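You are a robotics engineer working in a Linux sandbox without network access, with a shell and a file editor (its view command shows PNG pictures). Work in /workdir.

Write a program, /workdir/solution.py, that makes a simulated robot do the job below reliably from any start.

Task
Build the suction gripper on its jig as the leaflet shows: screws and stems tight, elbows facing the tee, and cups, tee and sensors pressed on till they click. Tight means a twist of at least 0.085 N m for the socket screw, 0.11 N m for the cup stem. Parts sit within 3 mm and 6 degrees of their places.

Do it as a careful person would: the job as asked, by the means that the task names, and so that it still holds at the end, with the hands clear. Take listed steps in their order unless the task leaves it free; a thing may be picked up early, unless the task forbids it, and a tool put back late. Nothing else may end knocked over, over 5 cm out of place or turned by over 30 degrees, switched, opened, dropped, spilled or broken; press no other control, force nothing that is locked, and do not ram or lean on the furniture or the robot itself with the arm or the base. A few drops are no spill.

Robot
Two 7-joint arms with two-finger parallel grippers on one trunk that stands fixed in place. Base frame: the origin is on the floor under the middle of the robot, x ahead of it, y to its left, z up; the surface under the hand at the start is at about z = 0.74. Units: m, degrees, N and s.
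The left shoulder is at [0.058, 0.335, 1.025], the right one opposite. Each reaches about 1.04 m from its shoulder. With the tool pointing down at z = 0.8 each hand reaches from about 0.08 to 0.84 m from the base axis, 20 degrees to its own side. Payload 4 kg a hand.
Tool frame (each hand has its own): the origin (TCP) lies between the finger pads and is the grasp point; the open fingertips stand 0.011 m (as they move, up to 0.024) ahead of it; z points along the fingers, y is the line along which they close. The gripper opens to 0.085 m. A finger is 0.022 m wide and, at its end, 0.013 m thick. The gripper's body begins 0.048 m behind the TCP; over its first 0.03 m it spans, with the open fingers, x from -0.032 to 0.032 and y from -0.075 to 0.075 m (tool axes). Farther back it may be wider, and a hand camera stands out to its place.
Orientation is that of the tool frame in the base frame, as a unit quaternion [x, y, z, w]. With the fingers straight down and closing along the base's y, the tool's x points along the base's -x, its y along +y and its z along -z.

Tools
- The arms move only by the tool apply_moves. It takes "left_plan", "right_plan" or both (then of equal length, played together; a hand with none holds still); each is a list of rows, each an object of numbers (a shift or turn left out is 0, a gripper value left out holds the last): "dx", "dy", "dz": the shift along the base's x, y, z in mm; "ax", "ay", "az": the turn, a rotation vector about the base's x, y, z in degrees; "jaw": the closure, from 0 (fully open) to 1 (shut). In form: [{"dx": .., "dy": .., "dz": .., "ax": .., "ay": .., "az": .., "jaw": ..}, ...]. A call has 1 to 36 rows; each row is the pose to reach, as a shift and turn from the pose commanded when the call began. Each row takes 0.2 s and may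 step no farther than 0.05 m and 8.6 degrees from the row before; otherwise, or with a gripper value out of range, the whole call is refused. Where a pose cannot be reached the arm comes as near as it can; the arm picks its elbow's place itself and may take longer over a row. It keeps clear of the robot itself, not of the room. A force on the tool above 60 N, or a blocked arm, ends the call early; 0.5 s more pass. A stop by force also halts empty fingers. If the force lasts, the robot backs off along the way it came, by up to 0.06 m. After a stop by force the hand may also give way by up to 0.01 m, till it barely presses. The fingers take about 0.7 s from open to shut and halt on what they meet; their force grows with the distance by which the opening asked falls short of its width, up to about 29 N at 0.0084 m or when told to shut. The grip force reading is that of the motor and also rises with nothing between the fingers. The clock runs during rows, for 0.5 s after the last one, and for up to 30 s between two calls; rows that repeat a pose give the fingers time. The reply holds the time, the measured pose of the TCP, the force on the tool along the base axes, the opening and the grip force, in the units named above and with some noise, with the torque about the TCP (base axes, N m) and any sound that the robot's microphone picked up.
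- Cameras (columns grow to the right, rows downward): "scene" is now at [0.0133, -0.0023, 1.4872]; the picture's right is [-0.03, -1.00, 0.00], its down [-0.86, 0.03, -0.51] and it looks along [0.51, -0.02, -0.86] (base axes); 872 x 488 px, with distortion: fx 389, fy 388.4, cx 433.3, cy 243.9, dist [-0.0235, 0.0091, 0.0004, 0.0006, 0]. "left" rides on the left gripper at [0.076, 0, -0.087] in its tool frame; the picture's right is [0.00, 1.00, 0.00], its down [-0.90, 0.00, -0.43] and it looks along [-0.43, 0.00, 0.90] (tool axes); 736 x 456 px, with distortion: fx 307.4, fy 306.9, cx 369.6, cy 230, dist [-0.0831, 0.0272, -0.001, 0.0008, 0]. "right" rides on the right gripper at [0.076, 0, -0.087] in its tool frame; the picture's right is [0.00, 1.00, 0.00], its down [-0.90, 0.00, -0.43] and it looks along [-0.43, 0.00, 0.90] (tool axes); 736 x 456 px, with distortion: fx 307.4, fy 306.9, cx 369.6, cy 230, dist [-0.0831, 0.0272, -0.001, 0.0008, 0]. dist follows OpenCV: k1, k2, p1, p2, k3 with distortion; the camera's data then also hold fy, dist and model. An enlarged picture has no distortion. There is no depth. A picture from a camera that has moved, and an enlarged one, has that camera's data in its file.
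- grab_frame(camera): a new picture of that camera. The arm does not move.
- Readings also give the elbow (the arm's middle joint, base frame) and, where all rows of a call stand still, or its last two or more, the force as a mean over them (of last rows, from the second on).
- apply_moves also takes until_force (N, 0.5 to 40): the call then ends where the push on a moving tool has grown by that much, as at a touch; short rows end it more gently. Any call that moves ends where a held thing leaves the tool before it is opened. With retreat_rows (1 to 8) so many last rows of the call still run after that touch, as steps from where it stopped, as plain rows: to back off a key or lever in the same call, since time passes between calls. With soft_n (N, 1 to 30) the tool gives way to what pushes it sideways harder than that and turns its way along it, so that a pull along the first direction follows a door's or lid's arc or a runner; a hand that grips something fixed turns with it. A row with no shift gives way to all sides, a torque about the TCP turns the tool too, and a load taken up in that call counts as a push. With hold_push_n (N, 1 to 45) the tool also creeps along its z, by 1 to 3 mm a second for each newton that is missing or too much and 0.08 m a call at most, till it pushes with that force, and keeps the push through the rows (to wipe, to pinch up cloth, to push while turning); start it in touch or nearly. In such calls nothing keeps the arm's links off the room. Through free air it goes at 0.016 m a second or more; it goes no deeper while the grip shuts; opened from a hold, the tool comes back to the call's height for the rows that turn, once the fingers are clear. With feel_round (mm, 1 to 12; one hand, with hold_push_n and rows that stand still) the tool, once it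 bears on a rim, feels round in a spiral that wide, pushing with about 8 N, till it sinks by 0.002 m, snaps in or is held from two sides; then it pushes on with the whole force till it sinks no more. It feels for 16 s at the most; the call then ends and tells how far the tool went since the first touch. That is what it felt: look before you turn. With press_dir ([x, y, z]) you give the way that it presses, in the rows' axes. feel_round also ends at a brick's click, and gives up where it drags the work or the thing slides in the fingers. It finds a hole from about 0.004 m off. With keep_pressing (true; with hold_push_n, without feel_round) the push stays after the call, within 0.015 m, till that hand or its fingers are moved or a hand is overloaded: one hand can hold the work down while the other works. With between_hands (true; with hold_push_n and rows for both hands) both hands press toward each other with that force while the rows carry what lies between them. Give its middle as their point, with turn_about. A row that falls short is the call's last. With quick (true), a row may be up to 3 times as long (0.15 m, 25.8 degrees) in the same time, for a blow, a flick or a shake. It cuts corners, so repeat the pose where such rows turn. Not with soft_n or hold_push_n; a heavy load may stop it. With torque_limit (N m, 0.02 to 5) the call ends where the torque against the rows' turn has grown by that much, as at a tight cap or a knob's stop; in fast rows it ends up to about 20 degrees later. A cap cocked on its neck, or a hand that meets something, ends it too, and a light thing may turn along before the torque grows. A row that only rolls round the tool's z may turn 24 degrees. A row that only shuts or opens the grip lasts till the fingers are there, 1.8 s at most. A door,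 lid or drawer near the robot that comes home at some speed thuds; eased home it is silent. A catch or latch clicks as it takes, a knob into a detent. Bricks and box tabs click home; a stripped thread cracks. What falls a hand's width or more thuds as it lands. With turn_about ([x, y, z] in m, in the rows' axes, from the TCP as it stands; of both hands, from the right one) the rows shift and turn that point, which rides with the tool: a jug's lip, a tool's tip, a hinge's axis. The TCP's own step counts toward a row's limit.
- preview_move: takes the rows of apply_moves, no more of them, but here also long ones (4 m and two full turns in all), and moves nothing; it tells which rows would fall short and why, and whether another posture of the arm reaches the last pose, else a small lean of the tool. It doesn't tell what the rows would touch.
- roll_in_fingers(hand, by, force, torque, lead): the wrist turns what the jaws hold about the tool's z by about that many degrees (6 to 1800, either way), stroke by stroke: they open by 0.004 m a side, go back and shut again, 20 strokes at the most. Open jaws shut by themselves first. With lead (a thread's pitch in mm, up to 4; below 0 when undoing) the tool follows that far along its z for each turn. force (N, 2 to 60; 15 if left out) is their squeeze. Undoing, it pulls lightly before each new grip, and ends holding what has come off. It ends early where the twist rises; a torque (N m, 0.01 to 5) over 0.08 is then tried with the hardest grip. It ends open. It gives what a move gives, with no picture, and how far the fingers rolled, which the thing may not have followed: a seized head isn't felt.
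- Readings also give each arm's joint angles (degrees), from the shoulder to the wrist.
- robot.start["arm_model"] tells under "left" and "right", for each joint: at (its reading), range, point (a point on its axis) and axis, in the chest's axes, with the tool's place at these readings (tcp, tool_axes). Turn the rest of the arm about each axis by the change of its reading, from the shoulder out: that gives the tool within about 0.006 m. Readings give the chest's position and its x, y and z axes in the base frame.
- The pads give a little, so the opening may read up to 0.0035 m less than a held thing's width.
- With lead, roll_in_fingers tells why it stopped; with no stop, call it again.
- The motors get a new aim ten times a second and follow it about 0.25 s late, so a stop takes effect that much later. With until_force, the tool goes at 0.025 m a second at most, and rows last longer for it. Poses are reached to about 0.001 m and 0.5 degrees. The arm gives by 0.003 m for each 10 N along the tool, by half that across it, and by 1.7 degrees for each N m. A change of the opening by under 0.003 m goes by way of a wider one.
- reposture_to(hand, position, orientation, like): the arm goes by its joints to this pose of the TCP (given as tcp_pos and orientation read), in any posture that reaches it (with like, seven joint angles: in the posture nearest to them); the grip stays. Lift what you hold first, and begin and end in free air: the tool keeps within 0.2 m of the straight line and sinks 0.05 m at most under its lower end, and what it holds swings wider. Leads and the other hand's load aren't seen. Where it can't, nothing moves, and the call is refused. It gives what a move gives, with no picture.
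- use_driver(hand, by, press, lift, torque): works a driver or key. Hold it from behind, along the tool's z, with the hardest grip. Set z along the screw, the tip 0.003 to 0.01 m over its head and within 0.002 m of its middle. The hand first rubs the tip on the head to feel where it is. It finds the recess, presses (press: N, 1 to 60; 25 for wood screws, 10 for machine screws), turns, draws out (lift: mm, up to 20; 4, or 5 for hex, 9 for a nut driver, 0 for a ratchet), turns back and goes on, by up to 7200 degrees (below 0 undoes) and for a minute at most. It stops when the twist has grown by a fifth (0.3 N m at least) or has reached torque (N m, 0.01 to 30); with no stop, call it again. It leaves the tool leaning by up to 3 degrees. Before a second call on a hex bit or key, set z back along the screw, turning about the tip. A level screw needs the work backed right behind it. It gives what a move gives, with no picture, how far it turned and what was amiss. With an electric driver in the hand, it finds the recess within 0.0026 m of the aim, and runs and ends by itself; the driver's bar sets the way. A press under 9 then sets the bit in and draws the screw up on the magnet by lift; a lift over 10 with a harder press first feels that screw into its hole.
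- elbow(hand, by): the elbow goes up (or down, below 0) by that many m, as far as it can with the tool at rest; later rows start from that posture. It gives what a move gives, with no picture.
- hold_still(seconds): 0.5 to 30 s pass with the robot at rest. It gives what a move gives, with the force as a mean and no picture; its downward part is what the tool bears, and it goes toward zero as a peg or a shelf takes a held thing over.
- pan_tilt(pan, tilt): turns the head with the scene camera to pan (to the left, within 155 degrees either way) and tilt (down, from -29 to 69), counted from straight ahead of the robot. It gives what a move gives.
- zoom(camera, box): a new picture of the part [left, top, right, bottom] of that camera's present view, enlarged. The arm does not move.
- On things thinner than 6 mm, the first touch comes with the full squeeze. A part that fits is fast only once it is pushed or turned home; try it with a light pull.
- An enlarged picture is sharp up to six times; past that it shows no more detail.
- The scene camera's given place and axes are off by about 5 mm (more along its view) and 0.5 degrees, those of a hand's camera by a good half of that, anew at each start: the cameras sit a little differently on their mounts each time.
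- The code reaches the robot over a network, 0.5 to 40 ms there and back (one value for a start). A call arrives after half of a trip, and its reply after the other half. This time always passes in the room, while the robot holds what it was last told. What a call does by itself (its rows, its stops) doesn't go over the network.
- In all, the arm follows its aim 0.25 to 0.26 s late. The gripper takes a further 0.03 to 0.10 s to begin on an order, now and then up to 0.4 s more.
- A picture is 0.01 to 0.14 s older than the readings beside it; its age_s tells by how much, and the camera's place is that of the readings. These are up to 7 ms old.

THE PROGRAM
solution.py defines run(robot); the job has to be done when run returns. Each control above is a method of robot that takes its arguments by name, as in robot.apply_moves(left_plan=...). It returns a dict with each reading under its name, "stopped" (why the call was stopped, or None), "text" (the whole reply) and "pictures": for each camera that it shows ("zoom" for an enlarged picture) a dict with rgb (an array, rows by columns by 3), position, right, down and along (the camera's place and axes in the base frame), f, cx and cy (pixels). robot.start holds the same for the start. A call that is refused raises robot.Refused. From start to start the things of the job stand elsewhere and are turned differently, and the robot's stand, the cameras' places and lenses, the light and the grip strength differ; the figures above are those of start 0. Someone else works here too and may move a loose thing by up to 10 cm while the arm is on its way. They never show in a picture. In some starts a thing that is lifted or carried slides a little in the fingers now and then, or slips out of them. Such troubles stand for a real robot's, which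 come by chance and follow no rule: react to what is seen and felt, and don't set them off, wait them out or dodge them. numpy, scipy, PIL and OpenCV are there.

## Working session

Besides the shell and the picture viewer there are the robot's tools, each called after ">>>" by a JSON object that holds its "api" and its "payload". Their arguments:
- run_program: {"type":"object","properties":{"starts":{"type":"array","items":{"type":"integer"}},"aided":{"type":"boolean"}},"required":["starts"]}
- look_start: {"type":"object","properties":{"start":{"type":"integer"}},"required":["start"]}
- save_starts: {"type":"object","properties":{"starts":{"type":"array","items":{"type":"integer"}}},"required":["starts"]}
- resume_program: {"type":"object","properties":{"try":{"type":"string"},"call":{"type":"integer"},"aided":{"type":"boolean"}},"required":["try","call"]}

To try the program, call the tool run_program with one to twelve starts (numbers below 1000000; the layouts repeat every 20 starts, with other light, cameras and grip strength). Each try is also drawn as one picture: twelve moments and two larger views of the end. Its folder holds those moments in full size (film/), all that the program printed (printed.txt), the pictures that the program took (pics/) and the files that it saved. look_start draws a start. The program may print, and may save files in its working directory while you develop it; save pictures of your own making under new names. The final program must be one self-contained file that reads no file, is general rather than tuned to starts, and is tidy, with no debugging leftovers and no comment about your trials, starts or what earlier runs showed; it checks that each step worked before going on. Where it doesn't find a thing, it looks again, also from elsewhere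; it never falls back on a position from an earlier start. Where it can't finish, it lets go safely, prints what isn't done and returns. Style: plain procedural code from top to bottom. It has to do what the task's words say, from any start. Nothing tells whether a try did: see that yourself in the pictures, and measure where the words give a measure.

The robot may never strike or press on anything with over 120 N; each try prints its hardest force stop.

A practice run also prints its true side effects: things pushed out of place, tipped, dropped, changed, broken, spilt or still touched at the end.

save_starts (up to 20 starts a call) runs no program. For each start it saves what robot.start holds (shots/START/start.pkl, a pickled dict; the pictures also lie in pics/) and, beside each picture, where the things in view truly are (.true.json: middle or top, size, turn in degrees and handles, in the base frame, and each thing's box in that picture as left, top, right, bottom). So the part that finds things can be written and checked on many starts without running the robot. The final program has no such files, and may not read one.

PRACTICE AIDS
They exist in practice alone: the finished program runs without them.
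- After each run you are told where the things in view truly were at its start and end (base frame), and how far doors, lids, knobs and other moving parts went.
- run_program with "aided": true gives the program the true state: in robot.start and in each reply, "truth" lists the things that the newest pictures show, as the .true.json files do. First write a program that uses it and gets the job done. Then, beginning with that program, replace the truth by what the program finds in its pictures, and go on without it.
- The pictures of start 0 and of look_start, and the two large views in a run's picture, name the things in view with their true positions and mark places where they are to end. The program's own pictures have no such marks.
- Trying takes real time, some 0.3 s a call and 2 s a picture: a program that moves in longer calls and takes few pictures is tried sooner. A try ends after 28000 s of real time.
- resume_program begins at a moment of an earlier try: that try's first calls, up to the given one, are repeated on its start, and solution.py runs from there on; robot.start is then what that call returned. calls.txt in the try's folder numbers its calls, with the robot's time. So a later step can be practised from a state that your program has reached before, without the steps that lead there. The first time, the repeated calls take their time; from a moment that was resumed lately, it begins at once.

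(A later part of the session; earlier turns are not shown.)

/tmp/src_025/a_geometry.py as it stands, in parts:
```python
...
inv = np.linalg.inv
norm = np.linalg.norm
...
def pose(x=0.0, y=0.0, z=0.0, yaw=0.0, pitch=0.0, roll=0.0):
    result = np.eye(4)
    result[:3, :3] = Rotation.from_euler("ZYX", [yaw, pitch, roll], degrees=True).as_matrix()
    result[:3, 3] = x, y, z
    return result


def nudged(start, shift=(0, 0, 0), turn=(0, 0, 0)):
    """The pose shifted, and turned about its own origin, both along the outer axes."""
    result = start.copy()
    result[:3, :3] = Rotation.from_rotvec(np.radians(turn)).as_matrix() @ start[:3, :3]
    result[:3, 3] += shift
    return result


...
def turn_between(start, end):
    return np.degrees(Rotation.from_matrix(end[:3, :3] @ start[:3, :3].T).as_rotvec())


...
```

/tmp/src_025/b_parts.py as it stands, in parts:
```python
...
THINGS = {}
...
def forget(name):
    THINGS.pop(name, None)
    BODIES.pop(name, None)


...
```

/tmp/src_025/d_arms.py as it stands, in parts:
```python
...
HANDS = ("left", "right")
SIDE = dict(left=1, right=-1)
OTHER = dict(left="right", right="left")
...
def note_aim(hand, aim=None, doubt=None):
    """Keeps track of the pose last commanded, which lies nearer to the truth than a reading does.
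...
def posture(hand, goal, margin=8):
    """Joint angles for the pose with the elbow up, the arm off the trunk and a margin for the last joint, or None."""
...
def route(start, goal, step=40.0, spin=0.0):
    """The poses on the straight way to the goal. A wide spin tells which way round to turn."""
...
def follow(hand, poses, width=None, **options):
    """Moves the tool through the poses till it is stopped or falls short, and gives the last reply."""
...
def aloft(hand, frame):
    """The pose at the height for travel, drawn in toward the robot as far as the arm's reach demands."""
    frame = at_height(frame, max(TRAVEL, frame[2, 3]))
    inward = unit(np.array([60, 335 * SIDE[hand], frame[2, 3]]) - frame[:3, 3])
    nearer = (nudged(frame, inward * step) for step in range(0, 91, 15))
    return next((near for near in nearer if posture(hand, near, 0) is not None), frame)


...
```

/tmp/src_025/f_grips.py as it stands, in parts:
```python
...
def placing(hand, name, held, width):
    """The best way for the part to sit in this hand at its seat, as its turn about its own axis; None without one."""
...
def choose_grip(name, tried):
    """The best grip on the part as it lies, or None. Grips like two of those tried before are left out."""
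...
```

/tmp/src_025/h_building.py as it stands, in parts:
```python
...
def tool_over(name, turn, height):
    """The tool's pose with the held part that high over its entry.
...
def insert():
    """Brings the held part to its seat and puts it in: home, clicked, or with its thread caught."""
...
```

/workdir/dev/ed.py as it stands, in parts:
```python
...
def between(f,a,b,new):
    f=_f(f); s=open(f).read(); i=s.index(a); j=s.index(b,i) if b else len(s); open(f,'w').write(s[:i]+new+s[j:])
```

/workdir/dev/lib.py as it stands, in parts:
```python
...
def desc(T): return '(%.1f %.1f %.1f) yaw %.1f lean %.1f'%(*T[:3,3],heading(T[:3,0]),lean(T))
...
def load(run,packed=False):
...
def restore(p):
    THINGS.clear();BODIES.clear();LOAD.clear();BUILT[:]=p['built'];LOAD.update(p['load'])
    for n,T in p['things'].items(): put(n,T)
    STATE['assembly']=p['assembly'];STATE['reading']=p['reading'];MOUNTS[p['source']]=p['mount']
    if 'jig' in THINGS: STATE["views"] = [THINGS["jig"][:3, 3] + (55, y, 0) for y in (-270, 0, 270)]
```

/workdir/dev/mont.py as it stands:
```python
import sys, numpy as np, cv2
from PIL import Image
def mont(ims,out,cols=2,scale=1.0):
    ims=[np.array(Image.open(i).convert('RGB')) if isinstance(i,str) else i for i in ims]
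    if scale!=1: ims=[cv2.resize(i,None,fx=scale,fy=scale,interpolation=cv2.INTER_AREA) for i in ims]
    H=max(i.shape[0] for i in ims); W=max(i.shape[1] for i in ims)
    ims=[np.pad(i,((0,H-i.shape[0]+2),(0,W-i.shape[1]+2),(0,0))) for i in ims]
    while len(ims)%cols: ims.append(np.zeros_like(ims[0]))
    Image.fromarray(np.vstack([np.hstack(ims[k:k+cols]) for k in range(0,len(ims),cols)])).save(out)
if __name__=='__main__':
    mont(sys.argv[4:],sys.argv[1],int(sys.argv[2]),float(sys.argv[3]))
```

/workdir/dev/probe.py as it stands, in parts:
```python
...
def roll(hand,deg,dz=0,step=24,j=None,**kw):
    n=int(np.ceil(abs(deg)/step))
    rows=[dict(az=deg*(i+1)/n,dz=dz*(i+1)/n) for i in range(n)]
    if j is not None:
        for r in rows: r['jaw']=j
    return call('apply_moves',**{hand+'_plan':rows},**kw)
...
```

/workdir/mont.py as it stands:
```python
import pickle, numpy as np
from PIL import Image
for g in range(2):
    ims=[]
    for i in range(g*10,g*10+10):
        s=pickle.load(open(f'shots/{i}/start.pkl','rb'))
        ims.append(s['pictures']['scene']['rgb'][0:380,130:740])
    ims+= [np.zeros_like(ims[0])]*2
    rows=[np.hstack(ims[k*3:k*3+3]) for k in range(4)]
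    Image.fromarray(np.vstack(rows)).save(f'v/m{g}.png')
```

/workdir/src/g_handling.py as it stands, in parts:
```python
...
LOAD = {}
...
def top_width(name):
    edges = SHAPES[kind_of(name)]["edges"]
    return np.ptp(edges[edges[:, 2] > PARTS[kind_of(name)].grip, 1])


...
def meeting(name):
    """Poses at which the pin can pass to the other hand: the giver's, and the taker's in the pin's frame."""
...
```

```bash
cd /workdir; cat dev/rl.sh; cat dev/sl.sh; cat dev/hooks.py; cat dev/main_drop.py; ls runs | tail -30; ls runs/025_start38 | head -30
```

```text
#!/bin/sh
# recovery log: dev/rl.sh RUN t0 t1 [n]
/workdir/dev/sl.sh $1 $2 $3 'fit |< carry.*True|find_loose|> search|< search|> examine|> insert|> set_down|< set_down|measure_load|sight_assembly.*True|push_down|< inspect' | sed -E 's/choose_grip (bar|block|tee|\w+ [12]) .*\] = /choose /; s/choose_grip (bar|block|tee|\w+ [12]) .*/choose .../; s/< //; s/\.[0-9]+//g' | cut -c1-140 | head -${4:-30}
#!/bin/sh
# compact log: dev/sl.sh RUN [from_t] [to_t]
python3 - "$@" <<'PY'
import sys,re,glob
f=sorted(glob.glob('/workdir/runs/'+sys.argv[1]) or glob.glob('/workdir/runs/'+sys.argv[1]+'*'))[0]+'/out.txt'
a=float(sys.argv[2]) if len(sys.argv)>2 else 0; b=float(sys.argv[3]) if len(sys.argv)>3 else 1e9
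drop=re.compile(sys.argv[4] if len(sys.argv)>4 else '^$'); tw=[]; t=0
for l in open(f):
    try: t=float(l[:6])
    except ValueError: pass
    if not a<=t<=b or drop.search(l): continue
    if ' twist ' in l[:20]:
        w=l.split(); tw.append('%d'%round(float(w[2])*100)); continue
    if tw: print('        tw',' '.join(tw)); tw=[]
    l=re.sub(r'stopped in row \d+ \(\w+ hand\): ','',l.rstrip()); l=re.sub(r'; the commanded.*| by the amount asked.*','',l)
    l=re.sub(r'\[(build in|set down|hand over) (\w+) \(.*?\) ',r'[\1 \2 ',l) if '< pick' in l else l
    print(re.sub(' +',' ',l.replace(' l180.0','').replace(' l0.0',''))[:200])
PY

# ---- dev hooks
import pickle,sys,time,traceback
OUT=open('out.txt','w',buffering=1); DEPTH=[0]; NPIC=[0]; CAP=[2400]; TAG=['']
def desc(T): return '(%.1f %.1f %.1f y%.1f l%.1f)'%(*T[:3,3],heading(T[:3,0]),lean(T))
def short(v):
    if isinstance(v,np.ndarray): return desc(v) if v.shape==(4,4) else str(np.round(v,1).tolist()) if v.size<8 else 'arr'
    if isinstance(v,(float,np.floating)): return '%.2f'%v
    if isinstance(v,dict): return 'pic%d'%v['n'] if 'n' in v else '.'
    if isinstance(v,(list,tuple)): return '['+' '.join(short(x) for x in v[:6])+']'
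    return str(v)
def log(*a): print('%6.1f'%STATE.get('reading',{}).get('clock',0),' '*DEPTH[0]+' '.join(x if isinstance(x,str) else short(x) for x in a),file=OUT)
_photo=photo; _act=act; NCALL=[0]
def act(control,**kw):
    r=_act(control,**kw); NCALL[0]+=1
    if r.get('clock',0)>CAP[0]: raise RuntimeError('dev time cap')
    if control=='zoom': STATE['raw']=camera_pose(r['pictures']['zoom'])
    if 'truth' in r and control in('zoom','grab_frame'): STATE['truth']=r['truth']
    heard=[l for l in r['text'].splitlines() if 'heard' in l]
    if control!='zoom' and (r['stopped'] or heard or 'hold_push_n' in kw):
        h=kw.get('hand') or ('left' if 'left_plan' in kw else 'right')
        log('! #%d'%NCALL[0],h,measured(h),'F',reading(h,'wrist_force'),'op',opening(h),*heard,str(r['stopped'] or '').replace('the force on the tool changed by as much as was asked','force').replace('; the commanded pose is now the measured','')[:110],str({k:round(float(v),1) for k,v in kw.items() if k in('hold_push_n','feel_round')} or ''))
    return r
def photo(camera,point=None,span=None):
    p=_photo(camera,point,span)
    q={k:v for k,v in p.items() if k!='rgb'}; q['png']=cv2.imencode('.jpg',p['rgb'],[cv2.IMWRITE_JPEG_QUALITY,97])[1]
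    q.update(raw=STATE['raw'],tag=TAG[0] or sys._getframe(1).f_code.co_name,point=point,truth=STATE.get('truth'),reading={k:v for k,v in STATE['reading'].items() if k not in('pictures','truth','text')},mount=MOUNTS[camera].copy(),scene_mount=MOUNTS['scene'].copy(),
      things=dict(THINGS),load=dict(LOAD),built=list(BUILT),assembly=STATE.get('assembly'),n=NPIC[0],call=NCALL[0])
    with open('pics.pkl','ab') as f: pickle.dump(q,f)
    p['n']=NPIC[0]; NPIC[0]+=1
    return p
def truth_near(name,point):
    word={'dowel':'pin'}.get(kind_of(name),kind_of(name))
    c=[t for t in STATE.get('truth') or [] if t['name'].endswith(word)]
    if not c: return ''
    t=min(c,key=lambda t:norm(np.array(t['centre'])*1000-point))
    return 'TRUE %s y%s t%s'%(short(np.array(t['centre'])*1000-point),t['yaw'],t['tilt'])
def traced(fname,enter=True,after=None):
    f=globals()[fname]
    def g(*a,**k):
        if enter: log('>',fname,'#%d'%NCALL[0],*a)
        DEPTH[0]+=1; t=time.process_time()
        try: r=f(*a,**k)
        finally: DEPTH[0]-=1
        t=time.process_time()-t
        log("<",fname,*(() if enter else a[:1] if fname=="choose_grip" else a[:3]),'=',r,*(after(r,*a) if after else ()),'%.0fs'%t if t>2 else '')
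        return r
    globals()[fname]=g
def _mid(name,T): return carried(T,middle(SHAPES[kind_of(name)]))
def _where(name): return (THINGS[name],truth_near(name,BODIES[name]['centre'])) if name in THINGS else ()
for n in 'survey build_in search push_out hand_over set_down insert tighten run_down'.split(): traced(n)
_screw_home=screw_home
def screw_home(h,n):
    r=_screw_home(h,n)
    if 'truth' in STATE['robot'].start:
        withdraw(h,28 if 'stem' in n else 18,20); view_of(h,n); log('< ended',n,truth_near(n,_mid(n,seat_of(n))))
    return r
for n in 'calibrate find_fixture measure_fixture choose_grip pick carry is_fast start_thread press_till_click inspect sight_assembly askew pinch'.split(): traced(n,False)
traced('look',False,lambda r,h,n:_where(n)); traced('examine',True,lambda r,n,p,*a:(truth_near(n,p if r[1] is None else _mid(n,r[1])),)); traced('way_out',False)
traced('find_loose_part',False,lambda r,n,p:_where(n))
traced('measure_load',False,lambda r,p:(LOAD['pose'],'prior',LOAD['prior'],truth_near(LOAD['name'],_mid(LOAD['name'],load_pose()))))
traced('seen_on_assembly',False,lambda r,p,n:('seat',seat_of(n),truth_near(n,_mid(n,seat_of(n)))))
traced('push_down',False,lambda r,*a:('foot',load_pose()))
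_twist=twist
def twist(h,a):
    r=_twist(h,a); log('twist',r,'yaw',tool_yaw(tool(h)),'op',opening(h)); return r
_fitted=fitted; _best=best_match; _spots=spots
def fitted(pictures,*a,**k):
    r=_fitted(pictures,*a,**k)
    who=sys._getframe(1).f_code.co_name
    if who not in('fitted_part','matched'): log('  fit',who,pictures,'share',r[1])
    return r
def best_match(*a,**k):
    r=_best(*a,**k); who=sys._getframe(1).f_code.co_name
    if who in('seen_on_assembly',): log('  fit match',who,r[1])
    return r
def spots(kind,pictures,*a,**k):
    r=_spots(kind,pictures,*a,**k)
    log('  spots',pictures,*[str(x.round().astype(int).tolist()) for x in r]); return r
_matched=matched
def matched(p,*a):
    r=_matched(p,*a); log('  fit matched',p,r[0],r[1]); return r

# ---- forced drops (practice only)
class PartCap(Exception): pass
DROPS={}; RNG=[None]; LIMIT=[1e9]; CAP[0]=2700
_follow=follow
def follow(hand,poses,width=None,**o):
    poses=list(poses); name=LOAD.get('name')
    if sys._getframe(1).f_code.co_name=='carry' and sys._getframe(3).f_code.co_name=='insert' and DROPS.get(name,0)>0:
        DROPS[name]-=1; i=int(RNG[0].integers(1,max(len(poses)-1,2)))
        if i>20: _follow(hand,poses[:i-10]); poses=poses[i-10:]; i=10
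        start=AIMS[hand][0]
        rows=[row(f[:3,3]-start[:3,3],turn_between(start,f),LOAD['width']+9 if k>=i else None) for k,f in enumerate(poses[:i+2])]
        r=play(hand,rows); set_opening(hand,LOAD['width']+12); set_opening(hand,0)
        log('FORCED drop',name,'at',inv(THINGS['jig'])@load_pose()); return r
    return _follow(hand,poses,width,**o)
_act2=act
def act(control,**kw):
    r=_act2(control,**kw)
    if r.get('clock',0)>LIMIT[0]: LIMIT[0]=1e9; raise PartCap()
    return r
_push=push_out; PUSHES=collections.Counter()
def push_out(name):
    PUSHES[name]+=1; log('nogrip',name,inv(THINGS['jig'])@THINGS[name])
    if PUSHES[name]>3: raise PartCap()
    return _push(name)
def build():
    RNG[0]=np.random.default_rng(int(abs(sum(STATE['robot'].start['left_tcp_pos'])*1e5)))
    early=RNG[0].random()<0.34
    for n in STEPS:
        k=kind_of(n)
        DROPS[n]=(dict(block=2,dowel=1,bar=3,screw=1,stem=1).get(k,0) if early else 0 if k in('block','dowel','bar','screw') else int(RNG[0].random()<0.7))
    log('drops',str(DROPS))
    if not survey(): return
    for n in STEPS:
        k=kind_of(n)
        if early and k=='elbow': break
        if k in('elbow','spacer','cup') and 'stem '+n[-1] not in BUILT: continue
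        if k in('spacer','cup') and 'elbow '+n[-1] not in BUILT: continue
        if k=='cup' and 'spacer '+n[-1] not in BUILT: continue
        LIMIT[0]=STATE['reading']['clock']+300+220*DROPS[n]
        try: ok=build_in(n)
        except PartCap: ok=False
        LIMIT[0]=1e9
        if not ok:
            log('FAILED',n)
            for h in HANDS: note_aim(h)
            if LOAD and holding(): set_down()
            overview()
            if k in('block','bar') or (k=='dowel' and n=='dowel 2' and 'dowel 1' not in BUILT): break

_run=run
def run(robot):
    try: _run(robot)
    except Exception:
        traceback.print_exc(file=OUT); print("STOPPED BY", repr(sys.exc_info()[1]))
    log('end', *BUILT)
022_start5
022_start6
022_start7
022_start8
022_start9
023_start16
023_start17
023_start18
023_start19
023_start20
023_start21
023_start22
023_start23
023_start24
023_start25
023_start26
023_start27
024_start0
025_start28
025_start29
025_start30
025_start31
025_start32
025_start33
025_start34
025_start35
025_start36
025_start37
025_start38
025_start39
calls.txt
film
film.png
out.txt
pics
pics.pkl
printed.txt
solution.py
```

```bash
cd /workdir; dev/rl.sh 025_start38 750 1226 70 | cut -c1-260
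```

```text
 754 look left dowel 2 = True (357 202 746 y-114 l90) TRUE [-0, 1, -2] y-101 t90
 758 pick dowel 2 [set down left 24 14] = True
 758 way_out left = [[0, 0, 4] [0, 0, 14]]
 766 ! #357 left (515 256 765 y-132 l179) F [0, 0, 0] op 24 force
 774 spots [pic93] [504, 262, 746] [417, 196, 746] [519, 238, 746] [390, 334, 760]
 785 examine = [1 (516 241 744 y123 l89)] TRUE [-0, -0, -0] y-146 t90
 785 choose ...
 793 look left dowel 2 = True (517 241 744 y123 l89) TRUE [-0, -0, -0] y-146 t90
 797 pick dowel 2 [hand over left 7 14] = True
 797 way_out left = [[0, 0, 4] [0, 0, 14]]
 799 > hand_over #380
 841 hand_over = True
 849 carry (345 100 869 y90) = False
 849 insert = False
 856 ! #394 right (323 -168 766 y-71 l129) F [0, 0, 0] op 8 force
 870 spots [pic97] [317, -137, 746] [389, -92, 746] [326, -164, 746] [227, -260, 746]
 880 examine = [1 (327 -157 741 y141 l89)] TRUE [-0, 0, 2] y19 t90 5s
 880 choose ...
 893 look right dowel 2 = True (325 -157 741 y141 l89) TRUE [1, 0, 2] y19 t90
 897 pick dowel 2 [set down right 24 14] = True
 897 way_out right = [[0, 0, 4] [0, 0, 14]]
 916 spots [pic101] [308, -137, 746] [191, -107, 746] [389, -92, 746] [317, -164, 746] [248, -35, 746] [224, -263, 746]
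 946 examine = [1 (312 -138 741 y-78 l87)] TRUE [-0, 1, 2] y19 t90 5s
 946 examine = [1 (312 -137 742 y-77 l86)] TRUE [0, 0, 1] y19 t90 10s
 946 choose ...
 956 look right dowel 2 = True (311 -138 742 y-68 l86) TRUE [-0, 0, 1] y19 t90
 961 pick dowel 2 [set down right 8 14] = True
 961 way_out right = [[0, 0, 4] [0, 0, 14]]
 975 spots [pic107] [308, -141, 746] [191, -108, 746] [248, -36, 746]
 985 examine = [1 (319 -160 741 y-128 l90)] TRUE [-1, 0, 2] y21 t90 5s
 985 choose ...
 996 look right dowel 2 = True (318 -161 741 y-128 l90) TRUE [-0, 1, 2] y21 t90
1000 pick dowel 2 [set down right 7 14] = True
1000 way_out right = [[0, 0, 4] [0, 0, 14]]
1014 spots [pic111] [308, -138, 746] [191, -105, 746] [248, -36, 746] [389, -93, 746] [317, -165, 746] [227, -261, 746]
1043 examine = [1 (318 -159 743 y-157 l90)] TRUE [-0, -0, 0] y21 t90
1043 examine = [1 (318 -159 743 y-157 l90)] TRUE [-0, -0, 0] y21 t90 7s
1043 choose ...
1058 look right dowel 2 = True (319 -159 743 y-157 l90) TRUE [-0, 0, 0] y21 t90
1062 pick dowel 2 [set down right 7 14] = True
1062 way_out right = [[0, 0, 4] [0, 0, 14]]
1085 spots [pic117] [309, -141, 746] [192, -108, 746] [390, -93, 746] [228, -261, 746] [249, -36, 746]
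1095 examine = [1 (320 -160 742 y165 l89)] TRUE [-0, -0, 1] y21 t90
1095 choose ...
1109 look right dowel 2 = True (319 -160 742 y165 l89) TRUE [-0, -0, 1] y21 t90
1114 pick dowel 2 [set down right 7 14] = True
1114 way_out right = [[0, 0, 4] [0, 0, 14]]
1136 spots [pic121] [308, -141, 746] [389, -93, 746] [248, -36, 746] [191, -108, 746] [227, -261, 746]
1147 examine = [1 (319 -160 740 y-133 l90)] TRUE [-1, -0, 3] y21 t90 4s
1147 choose ...
1159 look right dowel 2 = True (317 -161 740 y-132 l90) TRUE [0, -0, 3] y21 t90
1163 pick dowel 2 [set down right 24 14] = True
1163 way_out right = [[0, 0, 4] [0, 0, 14]]
1181 spots [pic125] [309, -138, 746] [390, -93, 746] [318, -165, 746] [192, -105, 746] [225, -264, 746]
1210 examine = [1 (320 -160 741 y-83 l91)] TRUE [-0, 0, 3] y21 t90 4s
1210 examine = [1 (320 -160 741 y-83 l91)] TRUE [-0, 0, 3] y21 t90 9s
1210 choose ...
1223 FAILED dowel 2
```

```bash
cd /workdir; dev/sl.sh 025_start38 797 857 'fit ' | cut -c1-220; for s in 32 35 37 39; do echo == $s; grep -n -A6 "< hand_over = True" runs/025_start$s/out.txt | grep -B3 -A3 "carry.*False" | cut -c1-220 | head -14; done
```

```text
 797.5 < pick dowel 2 [hand over left 7.80 14] = True
 797.5 < way_out left = [[0, 0, 4] [0, 0, 14]]
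 799.0 > hand_over #380
 805.7 < carry (399.6 -75.0 844.1 y90.0 l135.1) = True
 841.9 < hand_over = True
 841.9 > insert #389
 849.2 < carry (345.6 100.3 869.8 y90.8) = False
 849.2 < insert = False
 849.2 > set_down #392
 853.6 < carry (321.3 -169.0 778.2 y-71.0 l130.0) = True
 856.2 ! #394 right (323.3 -168.8 766.9 y-71.1 l129.6) F [0.5, 0.0, 0.2] op 8.00 force
== 32
224: 819.7  < hand_over = True 
225- 819.7  > insert #374
226- 823.9    FORCED drop dowel 1 at (-160.0 -32.9 87.7 y-163.0 l39.0)
227- 823.9   < carry (373.4 99.9 869.8 y90.0 l180.0) = False 
228- 823.9  < insert = False 
229- 823.9  > search #377 dowel 1 []
230- 831.5     spots [pic76] [383, -36, 746] [395, -135, 746] [497, -27, 746] [392, -63, 746] [443, -78, 746]
--
--
574:2278.9  < hand_over = True 
575-2278.9  > insert #932
576-2287.6   < carry (360.9 154.6 891.4 y-164.4 l180.0) = False 2s
577-2287.6  < insert = False 2s
578-2287.6  > set_down #935
== 35
212: 607.9  < hand_over = True 
213- 607.9  > insert #277
214- 616.0   < carry (407.7 -5.0 891.4 y177.5 l180.0) = False 2s
215- 616.0  < insert = False 2s
216- 616.0  > set_down #280
217- 627.5   < carry (500.1 -163.2 784.3 y175.3 l125.6) = True 
--
--
587:1894.3  < hand_over = True 
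588-1894.3  > insert #848
589-1906.8   < carry (409.9 48.4 884.4 y87.9 l180.0) = False 6s
590-1906.8  < insert = False 6s
591-1906.8  > set_down #851
592-1911.1   < carry (416.4 -170.0 787.7 y-87.3 l125.6) = True 
== 37
144: 508.1  < hand_over = True 
145- 508.1  > insert #232
146- 516.3   < carry (372.9 0.3 869.8 y90.2 l180.0) = False 
147- 516.3  < insert = False 
148- 516.3  > set_down #235
149- 520.5   < carry (520.7 -216.6 778.2 y-55.0 l130.0) = True 
== 39
622:1627.0  < hand_over = True 3s
623-1627.0  > insert #791
624-1640.1   < carry (358.0 89.3 897.3 y106.6 l177.5) = False 7s
625-1640.1  < insert = False 7s
626-1640.1  > set_down #794
627-1644.2   < carry (483.2 -173.3 787.3 y-94.4 l125.6) = True 
```

```bash
cd /workdir; head -5 runs/025_start38/calls.txt | cut -c1-300; sed -n 384,396p runs/025_start38/calls.txt | cut -c1-400; grep -n "^ *84[0-9]\|^ *83[0-9]" runs/025_start38/out.txt | cut -c1-250; sed -n 274,282p runs/025_start35/calls.txt | cut -c1-400
```

```text
1 1.1 s hold_still
2 3.2 s reposture_to
3 4.0 s apply_moves
4 4.0 s zoom
5 4.0 s zoom
384 825.5 s apply_moves
385 826.7 s apply_moves
386 827.6 s apply_moves
387 829.0 s apply_moves
388 829.9 s apply_moves
389 841.9 s reposture_to
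390 846.3 s apply_moves
391 847.7 s apply_moves
392 849.2 s apply_moves
393 853.6 s apply_moves
394 856.2 s apply_moves
395 857.1 s apply_moves
396 858.2 s apply_moves
184: 841.9  < hand_over = True 
185: 841.9  > insert #389
186: 849.2   < carry (345.6 100.3 869.8 y90.8 l180.0) = False 
187: 849.2  < insert = False 
188: 849.2  > set_down #392
274 593.7 s apply_moves
275 595.1 s apply_moves
276 596.2 s apply_moves
277 607.9 s reposture_to
278 612.4 s apply_moves
279 614.2 s apply_moves
280 616.0 s apply_moves
281 623.6 s apply_moves
282 627.5 s apply_moves
```

```bash
cd /workdir; cat dev/lib.py; cat dev/mk.sh; cat dev/t26.py | head -40; grep -h -B3 -A3 "< hand_over = True" runs/025_start*/out.txt | grep -A4 "carry.*l13" | grep carry | cut -c1-100 | paste - - | head -50
```

```text
import sys,pickle,glob,json,time
sys.path.insert(0,'/workdir/dev')
from mont import mont
for _f in sorted(glob.glob('/workdir/src/[a-z]_*.py')): exec(compile(open(_f).read(),_f,'exec'))
np.set_printoptions(suppress=True,precision=2,linewidth=170)
def oldpic(entry):
    import fit as F
    q=F.corr(entry); c=np.eye(4); c[:3,:3]=np.stack([q['right'],q['down'],q['along']],1); c[:3,3]=q['position']*1000
    return dict(rgb=q['rgb'],camera=c,f=q['f'],centre=np.array([q['cx'],q['cy']]))
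def overlay(pic,shape,frame,screen=NOTHING,im=None,col=(255,0,255),crop=None,size=None):
    im=pic['rgb'].copy() if im is None else im
    e=outline(shape,frame,pic['camera'][:3,3],screen,1500); px=drawn(pic,e,frame)[0] if len(e) else np.zeros((0,2))
    k=1;o=np.zeros(2)
    if crop:
        c=project(pic,carried(frame,shape['corners'])); m=(c.min(0)+c.max(0))/2; half=np.ptp(c,axis=0).max()/2*crop; k=size/2/half; o=m-half
        im=cv2.warpAffine(im,np.array([[k,0,-o[0]*k],[0,k,-o[1]*k]]),(size,size),flags=cv2.INTER_CUBIC)
    for u,v in (px-o)*k:
        if abs(u)<5000 and abs(v)<5000: cv2.circle(im,(int(round(u*16)),int(round(v*16))),14,col,-1,cv2.LINE_AA,4)
    return im
def label(im,t):
    im=np.ascontiguousarray(im); cv2.putText(im,t,(3,14),0,0.45,(0,0,0),3); cv2.putText(im,t,(3,14),0,0.45,(255,255,0),1); return im
def desc(T): return '(%.1f %.1f %.1f) yaw %.1f lean %.1f'%(*T[:3,3],heading(T[:3,0]),lean(T))
def opened(q):
    keep=STATE.get('reading'); STATE['reading']=q['reading']; hands={h:measured(h) for h in HANDS}; STATE['reading']=keep
    return dict(q,rgb=cv2.imdecode(q['png'],1),hands=hands)
def load(run,packed=False):
    run=sorted(glob.glob('/workdir/runs/'+run) or glob.glob('/workdir/runs/'+run+'*'))[0] if not run.startswith('/') else run
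    out=[]
    with open(run+'/pics.pkl','rb') as f:
        while True:
            try: q=pickle.load(f)
            except EOFError: break
            q['size']=np.array(cv2.imdecode(q['png'],1).shape[1::-1]); out.append(q if packed else opened(q))
    return out
class FakeRobot:
    class Refused(Exception): pass
    start={'arm_model':pickle.load(open('/workdir/runs/016_start0/arm.pkl','rb')),'chest position':[0.0006,0.0002,1.0254],'pictures':pickle.load(open('/workdir/shots/0/start.pkl','rb'))['pictures']}
STATE['robot']=FakeRobot()
def restore(p):
    THINGS.clear();BODIES.clear();LOAD.clear();BUILT[:]=p['built'];LOAD.update(p['load'])
    for n,T in p['things'].items(): put(n,T)
    STATE['assembly']=p['assembly'];STATE['reading']=p['reading'];MOUNTS[p['source']]=p['mount']
    if 'jig' in THINGS: STATE["views"] = [THINGS["jig"][:3, 3] + (55, y, 0) for y in (-270, 0, 270)]
#!/bin/sh
cd /workdir; cat $(ls src/[a-z]_*.py) dev/hooks.py ${1:-dev/main.py} > solution.py; python3 -m py_compile solution.py
# dry run of set_down / way_out on recorded states
import sys; sys.path.insert(0,'/workdir/dev')
from lib import *
import lib
lib.carry=lambda g:(print('   carry',desc(g),'part',desc(inv(THINGS['jig'])@g@LOAD['pose'])),True)[1]
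lib.holding=lambda:False; lib.withdraw=lambda *a:0
for run in ('023_start17','023_start27','023_start19'):
    P=load(run,True); seen=set()
    for p in P:
        if p['tag']=='view_of' and p['load'] and p['load']['name'] not in seen and p['load']['name'] not in p['things']:
            seen.add(p['load']['name']); restore(p)
            for h in HANDS: note_aim(h)
            t=time.time(); print(run,LOAD['name'],way_out(LOAD['hand']),'%.1fs'%(time.time()-t)); t=time.time(); set_down(); print('   %.1fs'%(time.time()-t))
1600.2   < carry (400.2 -289.4 856.8 y-90.0 l134.9) = True 	1628.2   < carry (358.5 40.6 897.3 y105.7 l177.5) = True 
1593.2   < carry (499.7 -240.4 856.2 y-90.0 l135.1) = True 	1617.2   < carry (458.4 -139.9 897.3 y89.9 l177.5) = True 
1859.0   < carry (500.4 -290.7 856.4 y-90.0 l135.0) = True 	1886.0   < carry (462.1 39.5 897.3 y104.0 l177.5) = True 
 798.3   < carry (399.4 -75.3 843.9 y-90.0 l135.0) = True 	 823.9   < carry (373.4 99.9 869.8 y90.0 l180.0) = False 
1056.2   < carry (399.4 -75.0 844.0 y-90.0 l135.0) = True 	1079.5   < carry (345.4 99.9 869.8 y90.0 l180.0) = True 
2133.8   < carry (399.8 -339.6 856.6 y90.0 l135.0) = True 	2156.4   < carry (360.6 -10.6 897.3 y-90.5 l177.5) = True 
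2445.2   < carry (499.5 -190.8 856.7 y-90.0 l135.0) = True 	2470.5   < carry (457.7 -89.9 897.3 y88.9 l177.5) = True 
1862.8   < carry (449.9 -183.1 846.5 y-90.0 l135.0) = True 	1906.8   < carry (409.9 48.4 884.4 y87.9 l180.0) = False 6s
2070.9   < carry (509.9 -149.8 846.4 y90.0 l135.0) = True 	2097.9   < carry (409.9 48.4 884.4 y-92.1 l180.0) = True 
2370.2   < carry (449.9 -190.2 856.8 y90.0 l135.0) = True 	2391.4   < carry (406.7 -40.1 897.3 y-77.0 l177.5) = True 
2597.7   < carry (450.3 -190.6 856.5 y-90.0 l135.0) = True 	2624.4   < carry (412.8 139.2 897.3 y103.4 l177.5) = True 
 347.0   < carry (500.4 -225.0 843.9 y-90.0 l135.0) = True 	 372.2   < carry (474.4 -50.0 869.8 y90.4 l180.0) = True 
 519.3   < carry (499.8 -226.3 845.4 y-90.0 l135.0) = True 	 544.9   < carry (445.8 -50.3 869.8 y29.9 l180.0) = True 
 472.2   < carry (398.9 -175.0 844.2 y90.0 l135.0) = True 	 516.3   < carry (372.9 0.3 869.8 y90.2 l180.0) = False 
 805.7   < carry (399.6 -75.0 844.1 y90.0 l135.1) = True 	 849.2   < carry (345.6 100.3 869.8 y90.8 l180.0) = False 
1588.5   < carry (460.5 -190.5 856.6 y90.0 l135.0) = True 	1640.1   < carry (358.0 89.3 897.3 y106.6 l177.5) = False 7s
1698.3   < carry (400.5 -239.8 856.5 y-90.0 l135.2) = True 	1727.1   < carry (358.0 89.3 897.3 y-88.3 l177.5) = True 
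```

```bash
cd /workdir; cat > /tmp/t27.py <<'EOF'
import sys; sys.path.insert(0,'/workdir/dev')
from lib import *
import lib
for run,t,name,giver in (('025_start38',793,'dowel 2','left'),('025_start37',462,'dowel 1',None),('025_start35',565,'stem 1',None),('025_start35',1850,'tee',None),('025_start39',1575,'sensor 2',None),('025_start32',1045,'dowel 2',None)):
    P=load(run,True); p=[q for q in P if q['tag']=='look' and q['reading']['clock']<t+25][-1]; restore(p)
    for h in HANDS: note_aim(h)
    g=choose_grip(name,[]); 
    held=inv(g.pose)@THINGS[name]; LOAD.update(name=name,hand=g.hand,pose=held,prior=held,width=g.width); forget(name)
    give,take=meeting(name); taker=OTHER[g.hand]; T=give@held@take
    print(run,g.use,g.hand,'give',desc(give),'take',desc(T),posture(taker,T), 'far',posture(taker,aloft(taker,T@pose(z=-120))))
    LOAD.update(hand=taker,pose=inv(take),prior=inv(take),width=top_width(name))
    turn=placing(taker,name,LOAD['pose'],LOAD['width']); G=tool_over(name,turn,9); a=posture(taker,G)
    spin=SIDE[taker]*(posture(taker,T)-a)[[4,6]].sum()
    print('   goal',desc(G),a,'spin',spin)
    for f in route(T,G,20,spin)[::3]: print('      ',desc(f),posture(taker,f,0))
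EOF
OMP_NUM_THREADS=1 python3 /tmp/t27.py
```

```text
025_start38 hand over left give (399.6 -74.4 844.5) yaw 90.0 lean 135.1 take (399.6 -117.0 857.5) yaw -180.0 lean 135.0 [ -23.96   38.44  -32.96  126.66  -57.58   30.26 -129.4 ] far [ -48.42   25.76  -45.8   118.96  -34.49   52.34 -151.25]
   goal (345.6 100.3 869.8) yaw 90.8 lean 180.0 [ 39.29  41.24 -29.84  85.91  22.53  58.89  16.08] spin 225.5877499252617
       (398.2 -111.5 857.8) yaw -173.1 lean 134.8 [ -21.6    40.    -31.81  121.2   -46.42   36.05 -136.83]
       (394.0 -94.7 858.7) yaw -152.2 lean 132.7 [ -12.51   46.17  -28.17  104.53  -29.17   55.49 -143.55]
       (389.9 -78.0 859.7) yaw -131.1 lean 128.7 [  -2.31   53.68  -25.08   87.59  -21.17   74.84 -140.95]
       (385.7 -61.3 860.6) yaw -110.2 lean 124.1 [   8.02   61.69  -22.86   70.56  -15.98   93.22 -134.29]
       (381.6 -44.6 861.6) yaw -89.8 lean 120.0 [  18.21   69.56  -21.41   53.68  -11.28  110.24 -124.5 ]
       (377.4 -27.9 862.5) yaw -69.9 lean 117.5 None
       (373.3 -11.2 863.5) yaw -50.2 lean 117.3 None
       (369.1 5.5 864.4) yaw -29.7 lean 119.9 None
       (364.9 22.3 865.4) yaw -7.4 lean 125.4 None
       (360.8 39.0 866.4) yaw 16.8 lean 133.5 None
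       (356.6 55.7 867.3) yaw 41.0 lean 144.0 [ 52.18  61.42 -22.69  52.19  27.78 105.13 -24.57]
       (352.5 72.4 868.3) yaw 62.5 lean 156.3 [ 49.82  52.51 -24.96  66.2   28.02  88.45 -11.78]
       (348.3 89.1 869.2) yaw 80.5 lean 170.2 [ 44.43  44.92 -27.88  78.77  26.15  70.77   3.23]
025_start37 hand over left give (398.9 -174.6 844.5) yaw 90.0 lean 135.0 take (398.9 -217.2 857.5) yaw 180.0 lean 135.0 [ -39.85   39.15  -32.43  124.07  -40.13   39.19 -132.81] far [ -58.4    28.7   -41.22  112.53  -26.71   63.71 -145.77]
   goal (372.9 0.3 869.8) yaw 90.2 lean 180.0 [ 24.69  35.35 -34.09  99.09  23.96  52.99  21.65] spin 218.54369321444304
       (398.2 -211.6 857.8) yaw -173.1 lean 134.8 [ -36.34   40.65  -31.36  119.01  -33.51   44.88 -136.45]
       (396.2 -194.9 858.7) yaw -152.2 lean 132.6 [ -24.99   46.38  -28.06  103.97  -21.62   62.43 -139.02]
       (394.2 -178.2 859.7) yaw -131.2 lean 128.7 [ -13.52   53.08  -25.29   89.36  -14.86   79.33 -135.24]
       (392.2 -161.4 860.6) yaw -110.4 lean 124.0 [  -2.48   59.86  -23.29   75.63   -9.67   94.84 -127.77]
       (390.2 -144.7 861.6) yaw -90.0 lean 120.0 [   7.94   65.91  -22.     63.47   -4.38  108.17 -117.12]
       (388.2 -128.0 862.5) yaw -70.2 lean 117.5 None
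       (386.2 -111.2 863.5) yaw -50.5 lean 117.4 None
       (384.2 -94.5 864.4) yaw -30.1 lean 120.0 None
       (382.2 -77.8 865.4) yaw -7.8 lean 125.5 [ 50.73  65.53  10.99  54.82   5.11 112.66 -36.13]
       (380.2 -61.0 866.4) yaw 16.4 lean 133.6 [ 40.85  60.12 -23.14  63.63  27.88 106.58 -38.47]
       (378.2 -44.3 867.3) yaw 40.5 lean 144.1 [ 40.98  52.44 -25.22  74.    30.26  93.89 -25.02]
       (376.2 -27.6 868.3) yaw 62.0 lean 156.4 [ 37.77  44.71 -28.24  84.5   30.92  79.3  -10.85]
       (374.2 -10.8 869.2) yaw 79.9 lean 170.2 [ 30.88  38.22 -31.91  93.96  28.68  63.49   6.42]
025_start35 hand over left give (510.1 -135.5 849.6) yaw 90.0 lean 127.0 take (510.1 -177.1 867.0) yaw -180.0 lean 135.0 [ -26.75   44.14  -29.13  104.42  -36.48   45.35 -147.4 ] far [ -39.17   36.29  -33.22   95.84  -28.23   64.38 -155.06]
   goal (407.7 -5.0 891.4) yaw 177.5 lean 180.0 [ 22.29  35.55 -33.53  93.31  22.27  57.94 114.63] spin 320.7821768173966
       (508.0 -173.6 867.5) yaw -172.7 lean 135.9 [ -24.16   45.55  -28.35   99.23  -30.71   51.44 -148.7 ]
       (501.7 -163.1 869.0) yaw -150.9 lean 138.1 [ -14.92   50.61  -26.02   83.2   -18.46   70.07 -147.89]
       (495.5 -152.5 870.5) yaw -129.1 lean 138.5 [  -4.47   56.77  -23.93   66.95   -9.57   88.47 -142.84]
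       (489.2 -142.0 872.0) yaw -107.2 lean 136.5 [   6.34   63.72  -22.29   51.04   -1.22  105.92 -134.36]
       (482.9 -131.5 873.5) yaw -85.0 lean 132.2 None
       (476.7 -120.9 875.0) yaw -62.5 lean 126.5 None
       (470.4 -110.4 876.5) yaw -40.1 lean 120.5 None
       (464.1 -99.9 878.0) yaw -18.6 lean 115.4 None
       (457.9 -89.3 879.4) yaw 1.9 lean 112.1 [ 57.56  70.87  10.58  52.14  31.42 111.69 -48.99]
       (451.6 -78.8 880.9) yaw 21.9 lean 111.4 [ 49.92  66.49 -21.87  67.6   57.55 112.69 -52.18]
       (445.3 -68.3 882.4) yaw 42.5 lean 113.6 [ 52.57  60.12 -23.22  82.72  62.9  102.77 -42.78]
       (439.1 -57.7 883.9) yaw 65.1 lean 119.0 [ 52.91  52.8  -25.42  96.39  68.21  91.92 -31.91]
       (432.8 -47.2 885.4) yaw 90.5 lean 127.2 [ 49.64  44.8  -28.86 107.22  72.77  79.87 -17.64]
       (426.5 -36.6 886.9) yaw 116.9 lean 137.9 [ 41.72  37.11 -33.57 113.32  73.8   66.3    2.98]
       (420.3 -26.1 888.4) yaw 141.0 lean 150.6 [ 30.88  31.85 -37.9  113.    65.4   53.17  33.94]
       (414.0 -15.6 889.9) yaw 160.9 lean 164.7 [ 23.23  31.15 -38.06 105.95  43.84  48.35  76.  ]
       (407.7 -5.0 891.4) yaw 177.5 lean 180.0 [ 22.29  35.55 -33.53  93.31  22.27  57.94 114.63]
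025_start35 hand over left give (449.9 -183.2 846.9) yaw -90.0 lean 135.0 take (449.9 -223.6 862.1) yaw 180.0 lean 135.0 [ -36.66   41.41  -30.82  114.38  -36.     44.19 -139.52] far [ -50.88   32.82  -36.36  103.5   -26.31   66.14 -148.84]
   goal (409.9 48.4 884.4) yaw 87.9 lean 180.0 [ 29.84  40.02 -30.39  85.23  21.9   60.72  22.74] spin 220.1623744596992
       (448.9 -216.5 862.7) yaw -173.0 lean 134.8 [ -33.19   43.18  -29.72  109.07  -30.67   50.43 -141.7 ]
       (445.7 -195.0 864.4) yaw -151.7 lean 132.4 [ -22.04   49.64  -26.54   93.02  -20.76   69.27 -141.89]
       (442.5 -173.5 866.2) yaw -130.4 lean 128.2 [ -10.72   57.09  -24.     76.94  -14.85   87.45 -136.92]
       (439.4 -152.0 867.9) yaw -109.2 lean 123.6 [   0.33   64.76  -22.21   61.11  -10.04  104.42 -128.53]
       (436.2 -130.6 869.7) yaw -88.6 lean 119.6 None
       (433.1 -109.1 871.5) yaw -68.5 lean 117.5 None
       (429.9 -87.6 873.2) yaw -48.4 lean 117.9 None
       (426.7 -66.1 875.0) yaw -27.2 lean 121.2 None
       (423.6 -44.6 876.7) yaw -4.0 lean 127.4 None
       (420.4 -23.2 878.5) yaw 20.8 lean 136.3 [ 48.41  63.27  -5.56  47.85  19.27 110.58 -22.82]
       (417.3 -1.7 880.3) yaw 44.8 lean 147.5 [ 42.42  55.86 -23.98  60.55  30.58  98.72 -16.69]
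       (414.1 19.8 882.0) yaw 65.6 lean 160.5 [ 39.01  47.75 -26.58  72.4   29.31  82.67  -2.51]
       (411.0 41.3 883.8) yaw 82.8 lean 174.9 [ 32.51  41.46 -29.53  82.45  24.72  66.07  15.34]
025_start39 hand over left give (460.5 -190.2 856.8) yaw 90.0 lean 135.0 take (460.5 -231.5 871.3) yaw 180.0 lean 135.0 [ -37.17   41.09  -30.95  111.74  -34.19   46.82 -141.8 ] far [ -49.98   33.97  -35.24  100.97  -25.84   67.45 -149.17]
   goal (358.0 89.3 897.3) yaw 106.6 lean 177.5 [ 38.65  40.22 -30.07  81.9   22.1   65.89  33.86] spin 231.95352581070853
       (458.0 -223.7 871.9) yaw -173.0 lean 135.2 [ -33.63   42.59  -29.98  106.9   -29.27   52.58 -143.66]
       (450.5 -200.2 873.8) yaw -152.1 lean 134.0 [ -22.23   48.24  -27.07   92.18  -19.51   70.13 -144.06]
       (443.0 -176.7 875.7) yaw -131.0 lean 130.6 [ -10.55   55.02  -24.57   77.4   -13.39   87.31 -139.87]
       (435.5 -153.2 877.6) yaw -109.9 lean 125.9 [   0.89   62.31  -22.69   62.84   -8.43  103.61 -132.49]
       (428.0 -129.8 879.5) yaw -89.0 lean 121.0 None
       (420.5 -106.3 881.4) yaw -68.8 lean 117.2 None
       (413.0 -82.8 883.3) yaw -49.2 lean 115.2 None
       (405.5 -59.3 885.3) yaw -29.5 lean 115.8 None
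       (398.0 -35.9 887.2) yaw -8.7 lean 119.3 None
       (390.5 -12.4 889.1) yaw 14.4 lean 125.6 None
       (383.0 11.1 891.0) yaw 39.3 lean 134.6 [ 51.66  61.62 -22.68  53.7   35.62 111.39 -21.94]
       (375.5 34.5 892.9) yaw 63.5 lean 145.7 [ 51.    53.64 -24.61  64.25  35.02  97.96  -8.6 ]
       (368.0 58.0 894.8) yaw 84.4 lean 158.6 [ 47.38  46.44 -27.07  73.39  32.22  83.8    6.71]
       (360.5 81.5 896.7) yaw 101.5 lean 172.7 [ 41.09  41.27 -29.48  80.26  25.58  70.01  26.08]
025_start32 hand over left give (399.4 -75.0 844.5) yaw -90.0 lean 135.0 take (399.4 -117.6 857.5) yaw -0.0 lean 135.0 [-24.07  38.44 -32.96 126.69 -57.52  30.29  50.62] far [-48.53  25.76 -45.81 118.97 -34.45  52.4   28.79]
   goal (345.4 99.9 869.8) yaw 90.0 lean 180.0 [ 39.25  41.19 -29.87  86.01  22.54  58.84  15.29] spin 44.71619244944469
       (395.2 -100.9 858.4) yaw 6.6 lean 137.8 [-19.9   37.36 -33.71 124.4  -50.21  29.76  45.66]
       (382.7 -50.7 861.3) yaw 27.2 lean 147.1 [ -6.37  35.29 -35.07 116.55 -26.09  31.19  29.04]
       (370.3 -0.5 864.1) yaw 48.6 lean 157.5 [  8.62  35.27 -34.65 107.28  -4.61  37.71  16.61]
       (357.8 49.7 867.0) yaw 69.8 lean 168.6 [ 24.25  37.34 -32.62  96.92  10.96  47.71  12.46]
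       (345.4 99.9 869.8) yaw 90.0 lean 180.0 [ 39.25  41.19 -29.87  86.01  22.54  58.84  15.29]
```

```bash
cd /workdir; python3 - <<'EOF'
exec(open('dev/ed.py').read())
between('d','def route(','def follow(','''def route(start, goal, step=40.0, spin=0.0):
    """The poses on the straight way to the goal. A wide spin tells which way round the tool is to roll."""
    spin = spin - turn_between(start @ pose(yaw=-spin), goal) @ goal[:3, 2] if abs(spin) > 90 else 0.0
    rest = turn_between(start @ pose(yaw=-spin), goal)
    shift = goal[:3, 3] - start[:3, 3]
    count = int(max(norm(shift) / step, (abs(spin) + norm(rest)) / 8.2)) + 1
    return [nudged(start @ pose(yaw=-spin * part), shift * part, rest * part)
            for part in np.arange(1, count + 1) / count]


''')
EOF
cat dev/ed.py; sed -n '/^def route/,/^def glide/p' src/d_arms.py; OMP_NUM_THREADS=1 python3 /tmp/t27.py | head -32
```

```text
import os; os.chdir('/workdir')
def _f(f): return [ 'src/'+x for x in os.listdir('src') if x.startswith(f+'_')][0] if len(f)==1 else f
def sub(f,a,b):
    f=_f(f); s=open(f).read(); assert s.count(a)>=1,(f,a); open(f,'w').write(s.replace(a,b))
def between(f,a,b,new):
    f=_f(f); s=open(f).read(); i=s.index(a); j=s.index(b,i) if b else len(s); open(f,'w').write(s[:i]+new+s[j:])
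def route(start, goal, step=40.0, spin=0.0):
    """The poses on the straight way to the goal. A wide spin tells which way round the tool is to roll."""
    spin = spin - turn_between(start @ pose(yaw=-spin), goal) @ goal[:3, 2] if abs(spin) > 90 else 0.0
    rest = turn_between(start @ pose(yaw=-spin), goal)
    shift = goal[:3, 3] - start[:3, 3]
    count = int(max(norm(shift) / step, (abs(spin) + norm(rest)) / 8.2)) + 1
    return [nudged(start @ pose(yaw=-spin * part), shift * part, rest * part)
            for part in np.arange(1, count + 1) / count]


def follow(hand, poses, width=None, **options):
    """Moves the tool through the poses till it is stopped or falls short, and gives the last reply."""
    poses = list(poses)
    while True:
        start, rows = AIMS[hand][0], []
        while poses and len(rows) < 36 and norm(turn_between(start, poses[0])) < 170:
            frame = poses.pop(0)
            rows.append(row(frame[:3, 3] - start[:3, 3], turn_between(start, frame), width))
        reply = play(hand, rows, **options)
        if reply["stopped"] or not poses or not arrived(hand, frame, 5, 2):
            return reply


def glide(hand, *stations, width=None, step=40.0, **options):
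025_start38 hand over left give (399.6 -74.4 844.5) yaw 90.0 lean 135.1 take (399.6 -117.0 857.5) yaw -180.0 lean 135.0 [ -23.96   38.44  -32.96  126.66  -57.58   30.26 -129.4 ] far [ -48.42   25.76  -45.8   118.96  -34.49   52.34 -151.25]
   goal (345.6 100.3 869.8) yaw 90.8 lean 180.0 [ 39.29  41.24 -29.84  85.91  22.53  58.89  16.08] spin 225.5877499252617
       (398.2 -111.5 857.8) yaw -175.0 lean 136.2 [ -22.69   37.7   -33.49  126.73  -57.06   28.96 -124.66]
       (394.0 -94.7 858.7) yaw -158.1 lean 139.6 [ -18.72   35.68  -35.06  126.56  -53.85   25.25 -112.14]
       (389.9 -78.0 859.7) yaw -137.8 lean 143.1 [ -14.49   33.99  -36.49  125.81  -47.45   22.06 -102.79]
       (385.7 -61.3 860.6) yaw -114.2 lean 146.5 [-10.01  32.7  -37.65 124.47 -37.15  19.85 -97.18]
       (381.6 -44.6 861.6) yaw -89.7 lean 150.0 [ -5.25  31.83 -38.43 122.57 -23.7   19.17 -94.47]
       (377.4 -27.9 862.5) yaw -66.7 lean 153.5 [ -0.25  31.39 -38.77 120.12  -9.9   20.35 -91.74]
       (373.3 -11.2 863.5) yaw -45.6 lean 156.9 [  4.97  31.38 -38.61 117.16   1.37  23.19 -86.1 ]
       (369.1 5.5 864.4) yaw -25.8 lean 160.4 [ 10.33  31.79 -38.   113.72   9.32  27.22 -76.7 ]
       (364.9 22.3 865.4) yaw -6.1 lean 163.8 [ 15.74  32.61 -36.99 109.83  14.54  32.02 -64.15]
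       (360.8 39.0 866.4) yaw 14.1 lean 167.3 [ 21.11  33.81 -35.69 105.5   17.87  37.3  -49.3 ]
       (356.6 55.7 867.3) yaw 34.9 lean 170.8 [ 26.35  35.37 -34.18 100.74  19.98  42.9  -32.82]
       (352.5 72.4 868.3) yaw 56.0 lean 174.2 [ 31.4   37.29 -32.57  95.56  21.31  48.73 -15.16]
       (348.3 89.1 869.2) yaw 76.9 lean 177.7 [ 36.22  39.54 -30.93  89.93  22.14  54.76   3.35]
025_start37 hand over left give (398.9 -174.6 844.5) yaw 90.0 lean 135.0 take (398.9 -217.2 857.5) yaw 180.0 lean 135.0 [ -39.85   39.15  -32.43  124.07  -40.13   39.19 -132.81] far [ -58.4    28.7   -41.22  112.53  -26.71   63.71 -145.77]
   goal (372.9 0.3 869.8) yaw 90.2 lean 180.0 [ 24.69  35.35 -34.09  99.09  23.96  52.99  21.65] spin 218.54369321444304
       (398.2 -211.6 857.8) yaw -175.0 lean 136.2 [ -38.78   38.32  -33.01  124.54  -39.98   37.89 -127.51]
       (396.2 -194.9 858.7) yaw -158.1 lean 139.6 [ -35.4    35.97  -34.8   125.6   -38.76   34.16 -112.59]
       (394.2 -178.2 859.7) yaw -137.9 lean 143.1 [-31.69  33.88 -36.6  126.14 -36.02  30.78 -99.44]
       (392.2 -161.4 860.6) yaw -114.4 lean 146.5 [-27.65  32.11 -38.29 126.13 -31.27  27.95 -88.42]
       (390.2 -144.7 861.6) yaw -89.9 lean 150.0 [-23.24  30.7  -39.75 125.54 -24.26  25.96 -79.68]
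       (388.2 -128.0 862.5) yaw -66.9 lean 153.5 [-18.46  29.69 -40.85 124.39 -15.36  25.15 -72.7 ]
       (386.2 -111.2 863.5) yaw -45.9 lean 156.9 [-13.31  29.1  -41.46 122.68  -5.77  25.73 -66.15]
       (384.2 -94.5 864.4) yaw -26.1 lean 160.4 [ -7.82  28.94 -41.52 120.44   3.02  27.69 -58.49]
       (382.2 -77.8 865.4) yaw -6.4 lean 163.8 [ -2.07  29.2  -41.04 117.7   10.1   30.79 -48.72]
       (380.2 -61.0 866.4) yaw 13.7 lean 167.3 [  3.82  29.85 -40.06 114.49  15.32  34.74 -36.67]
       (378.2 -44.3 867.3) yaw 34.5 lean 170.8 [  9.72  30.88 -38.7  110.84  18.98  39.27 -22.63]
       (376.2 -27.6 868.3) yaw 55.4 lean 174.2 [ 15.52  32.28 -37.08 106.77  21.48  44.19  -7.01]
       (374.2 -10.8 869.2) yaw 76.3 lean 177.7 [ 21.11  34.01 -35.3  102.29  23.16  49.4    9.86]
025_start35 hand over left give (510.1 -135.5 849.6) yaw 90.0 lean 127.0 take (510.1 -177.1 867.0) yaw -180.0 lean 135.0 [ -26.75   44.14  -29.13  104.42  -36.48   45.35 -147.4 ] far [ -39.17   36.29  -33.22   95.84  -28.23   64.38 -155.06]
   goal (407.7 -5.0 891.4) yaw 177.5 lean 180.0 [ 22.29  35.55 -33.53  93.31  22.27  57.94 114.63] spin 320.7821768173966Exception ignored on flushing sys.stdout:
BrokenPipeError: [Errno 32] Broken pipe
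```

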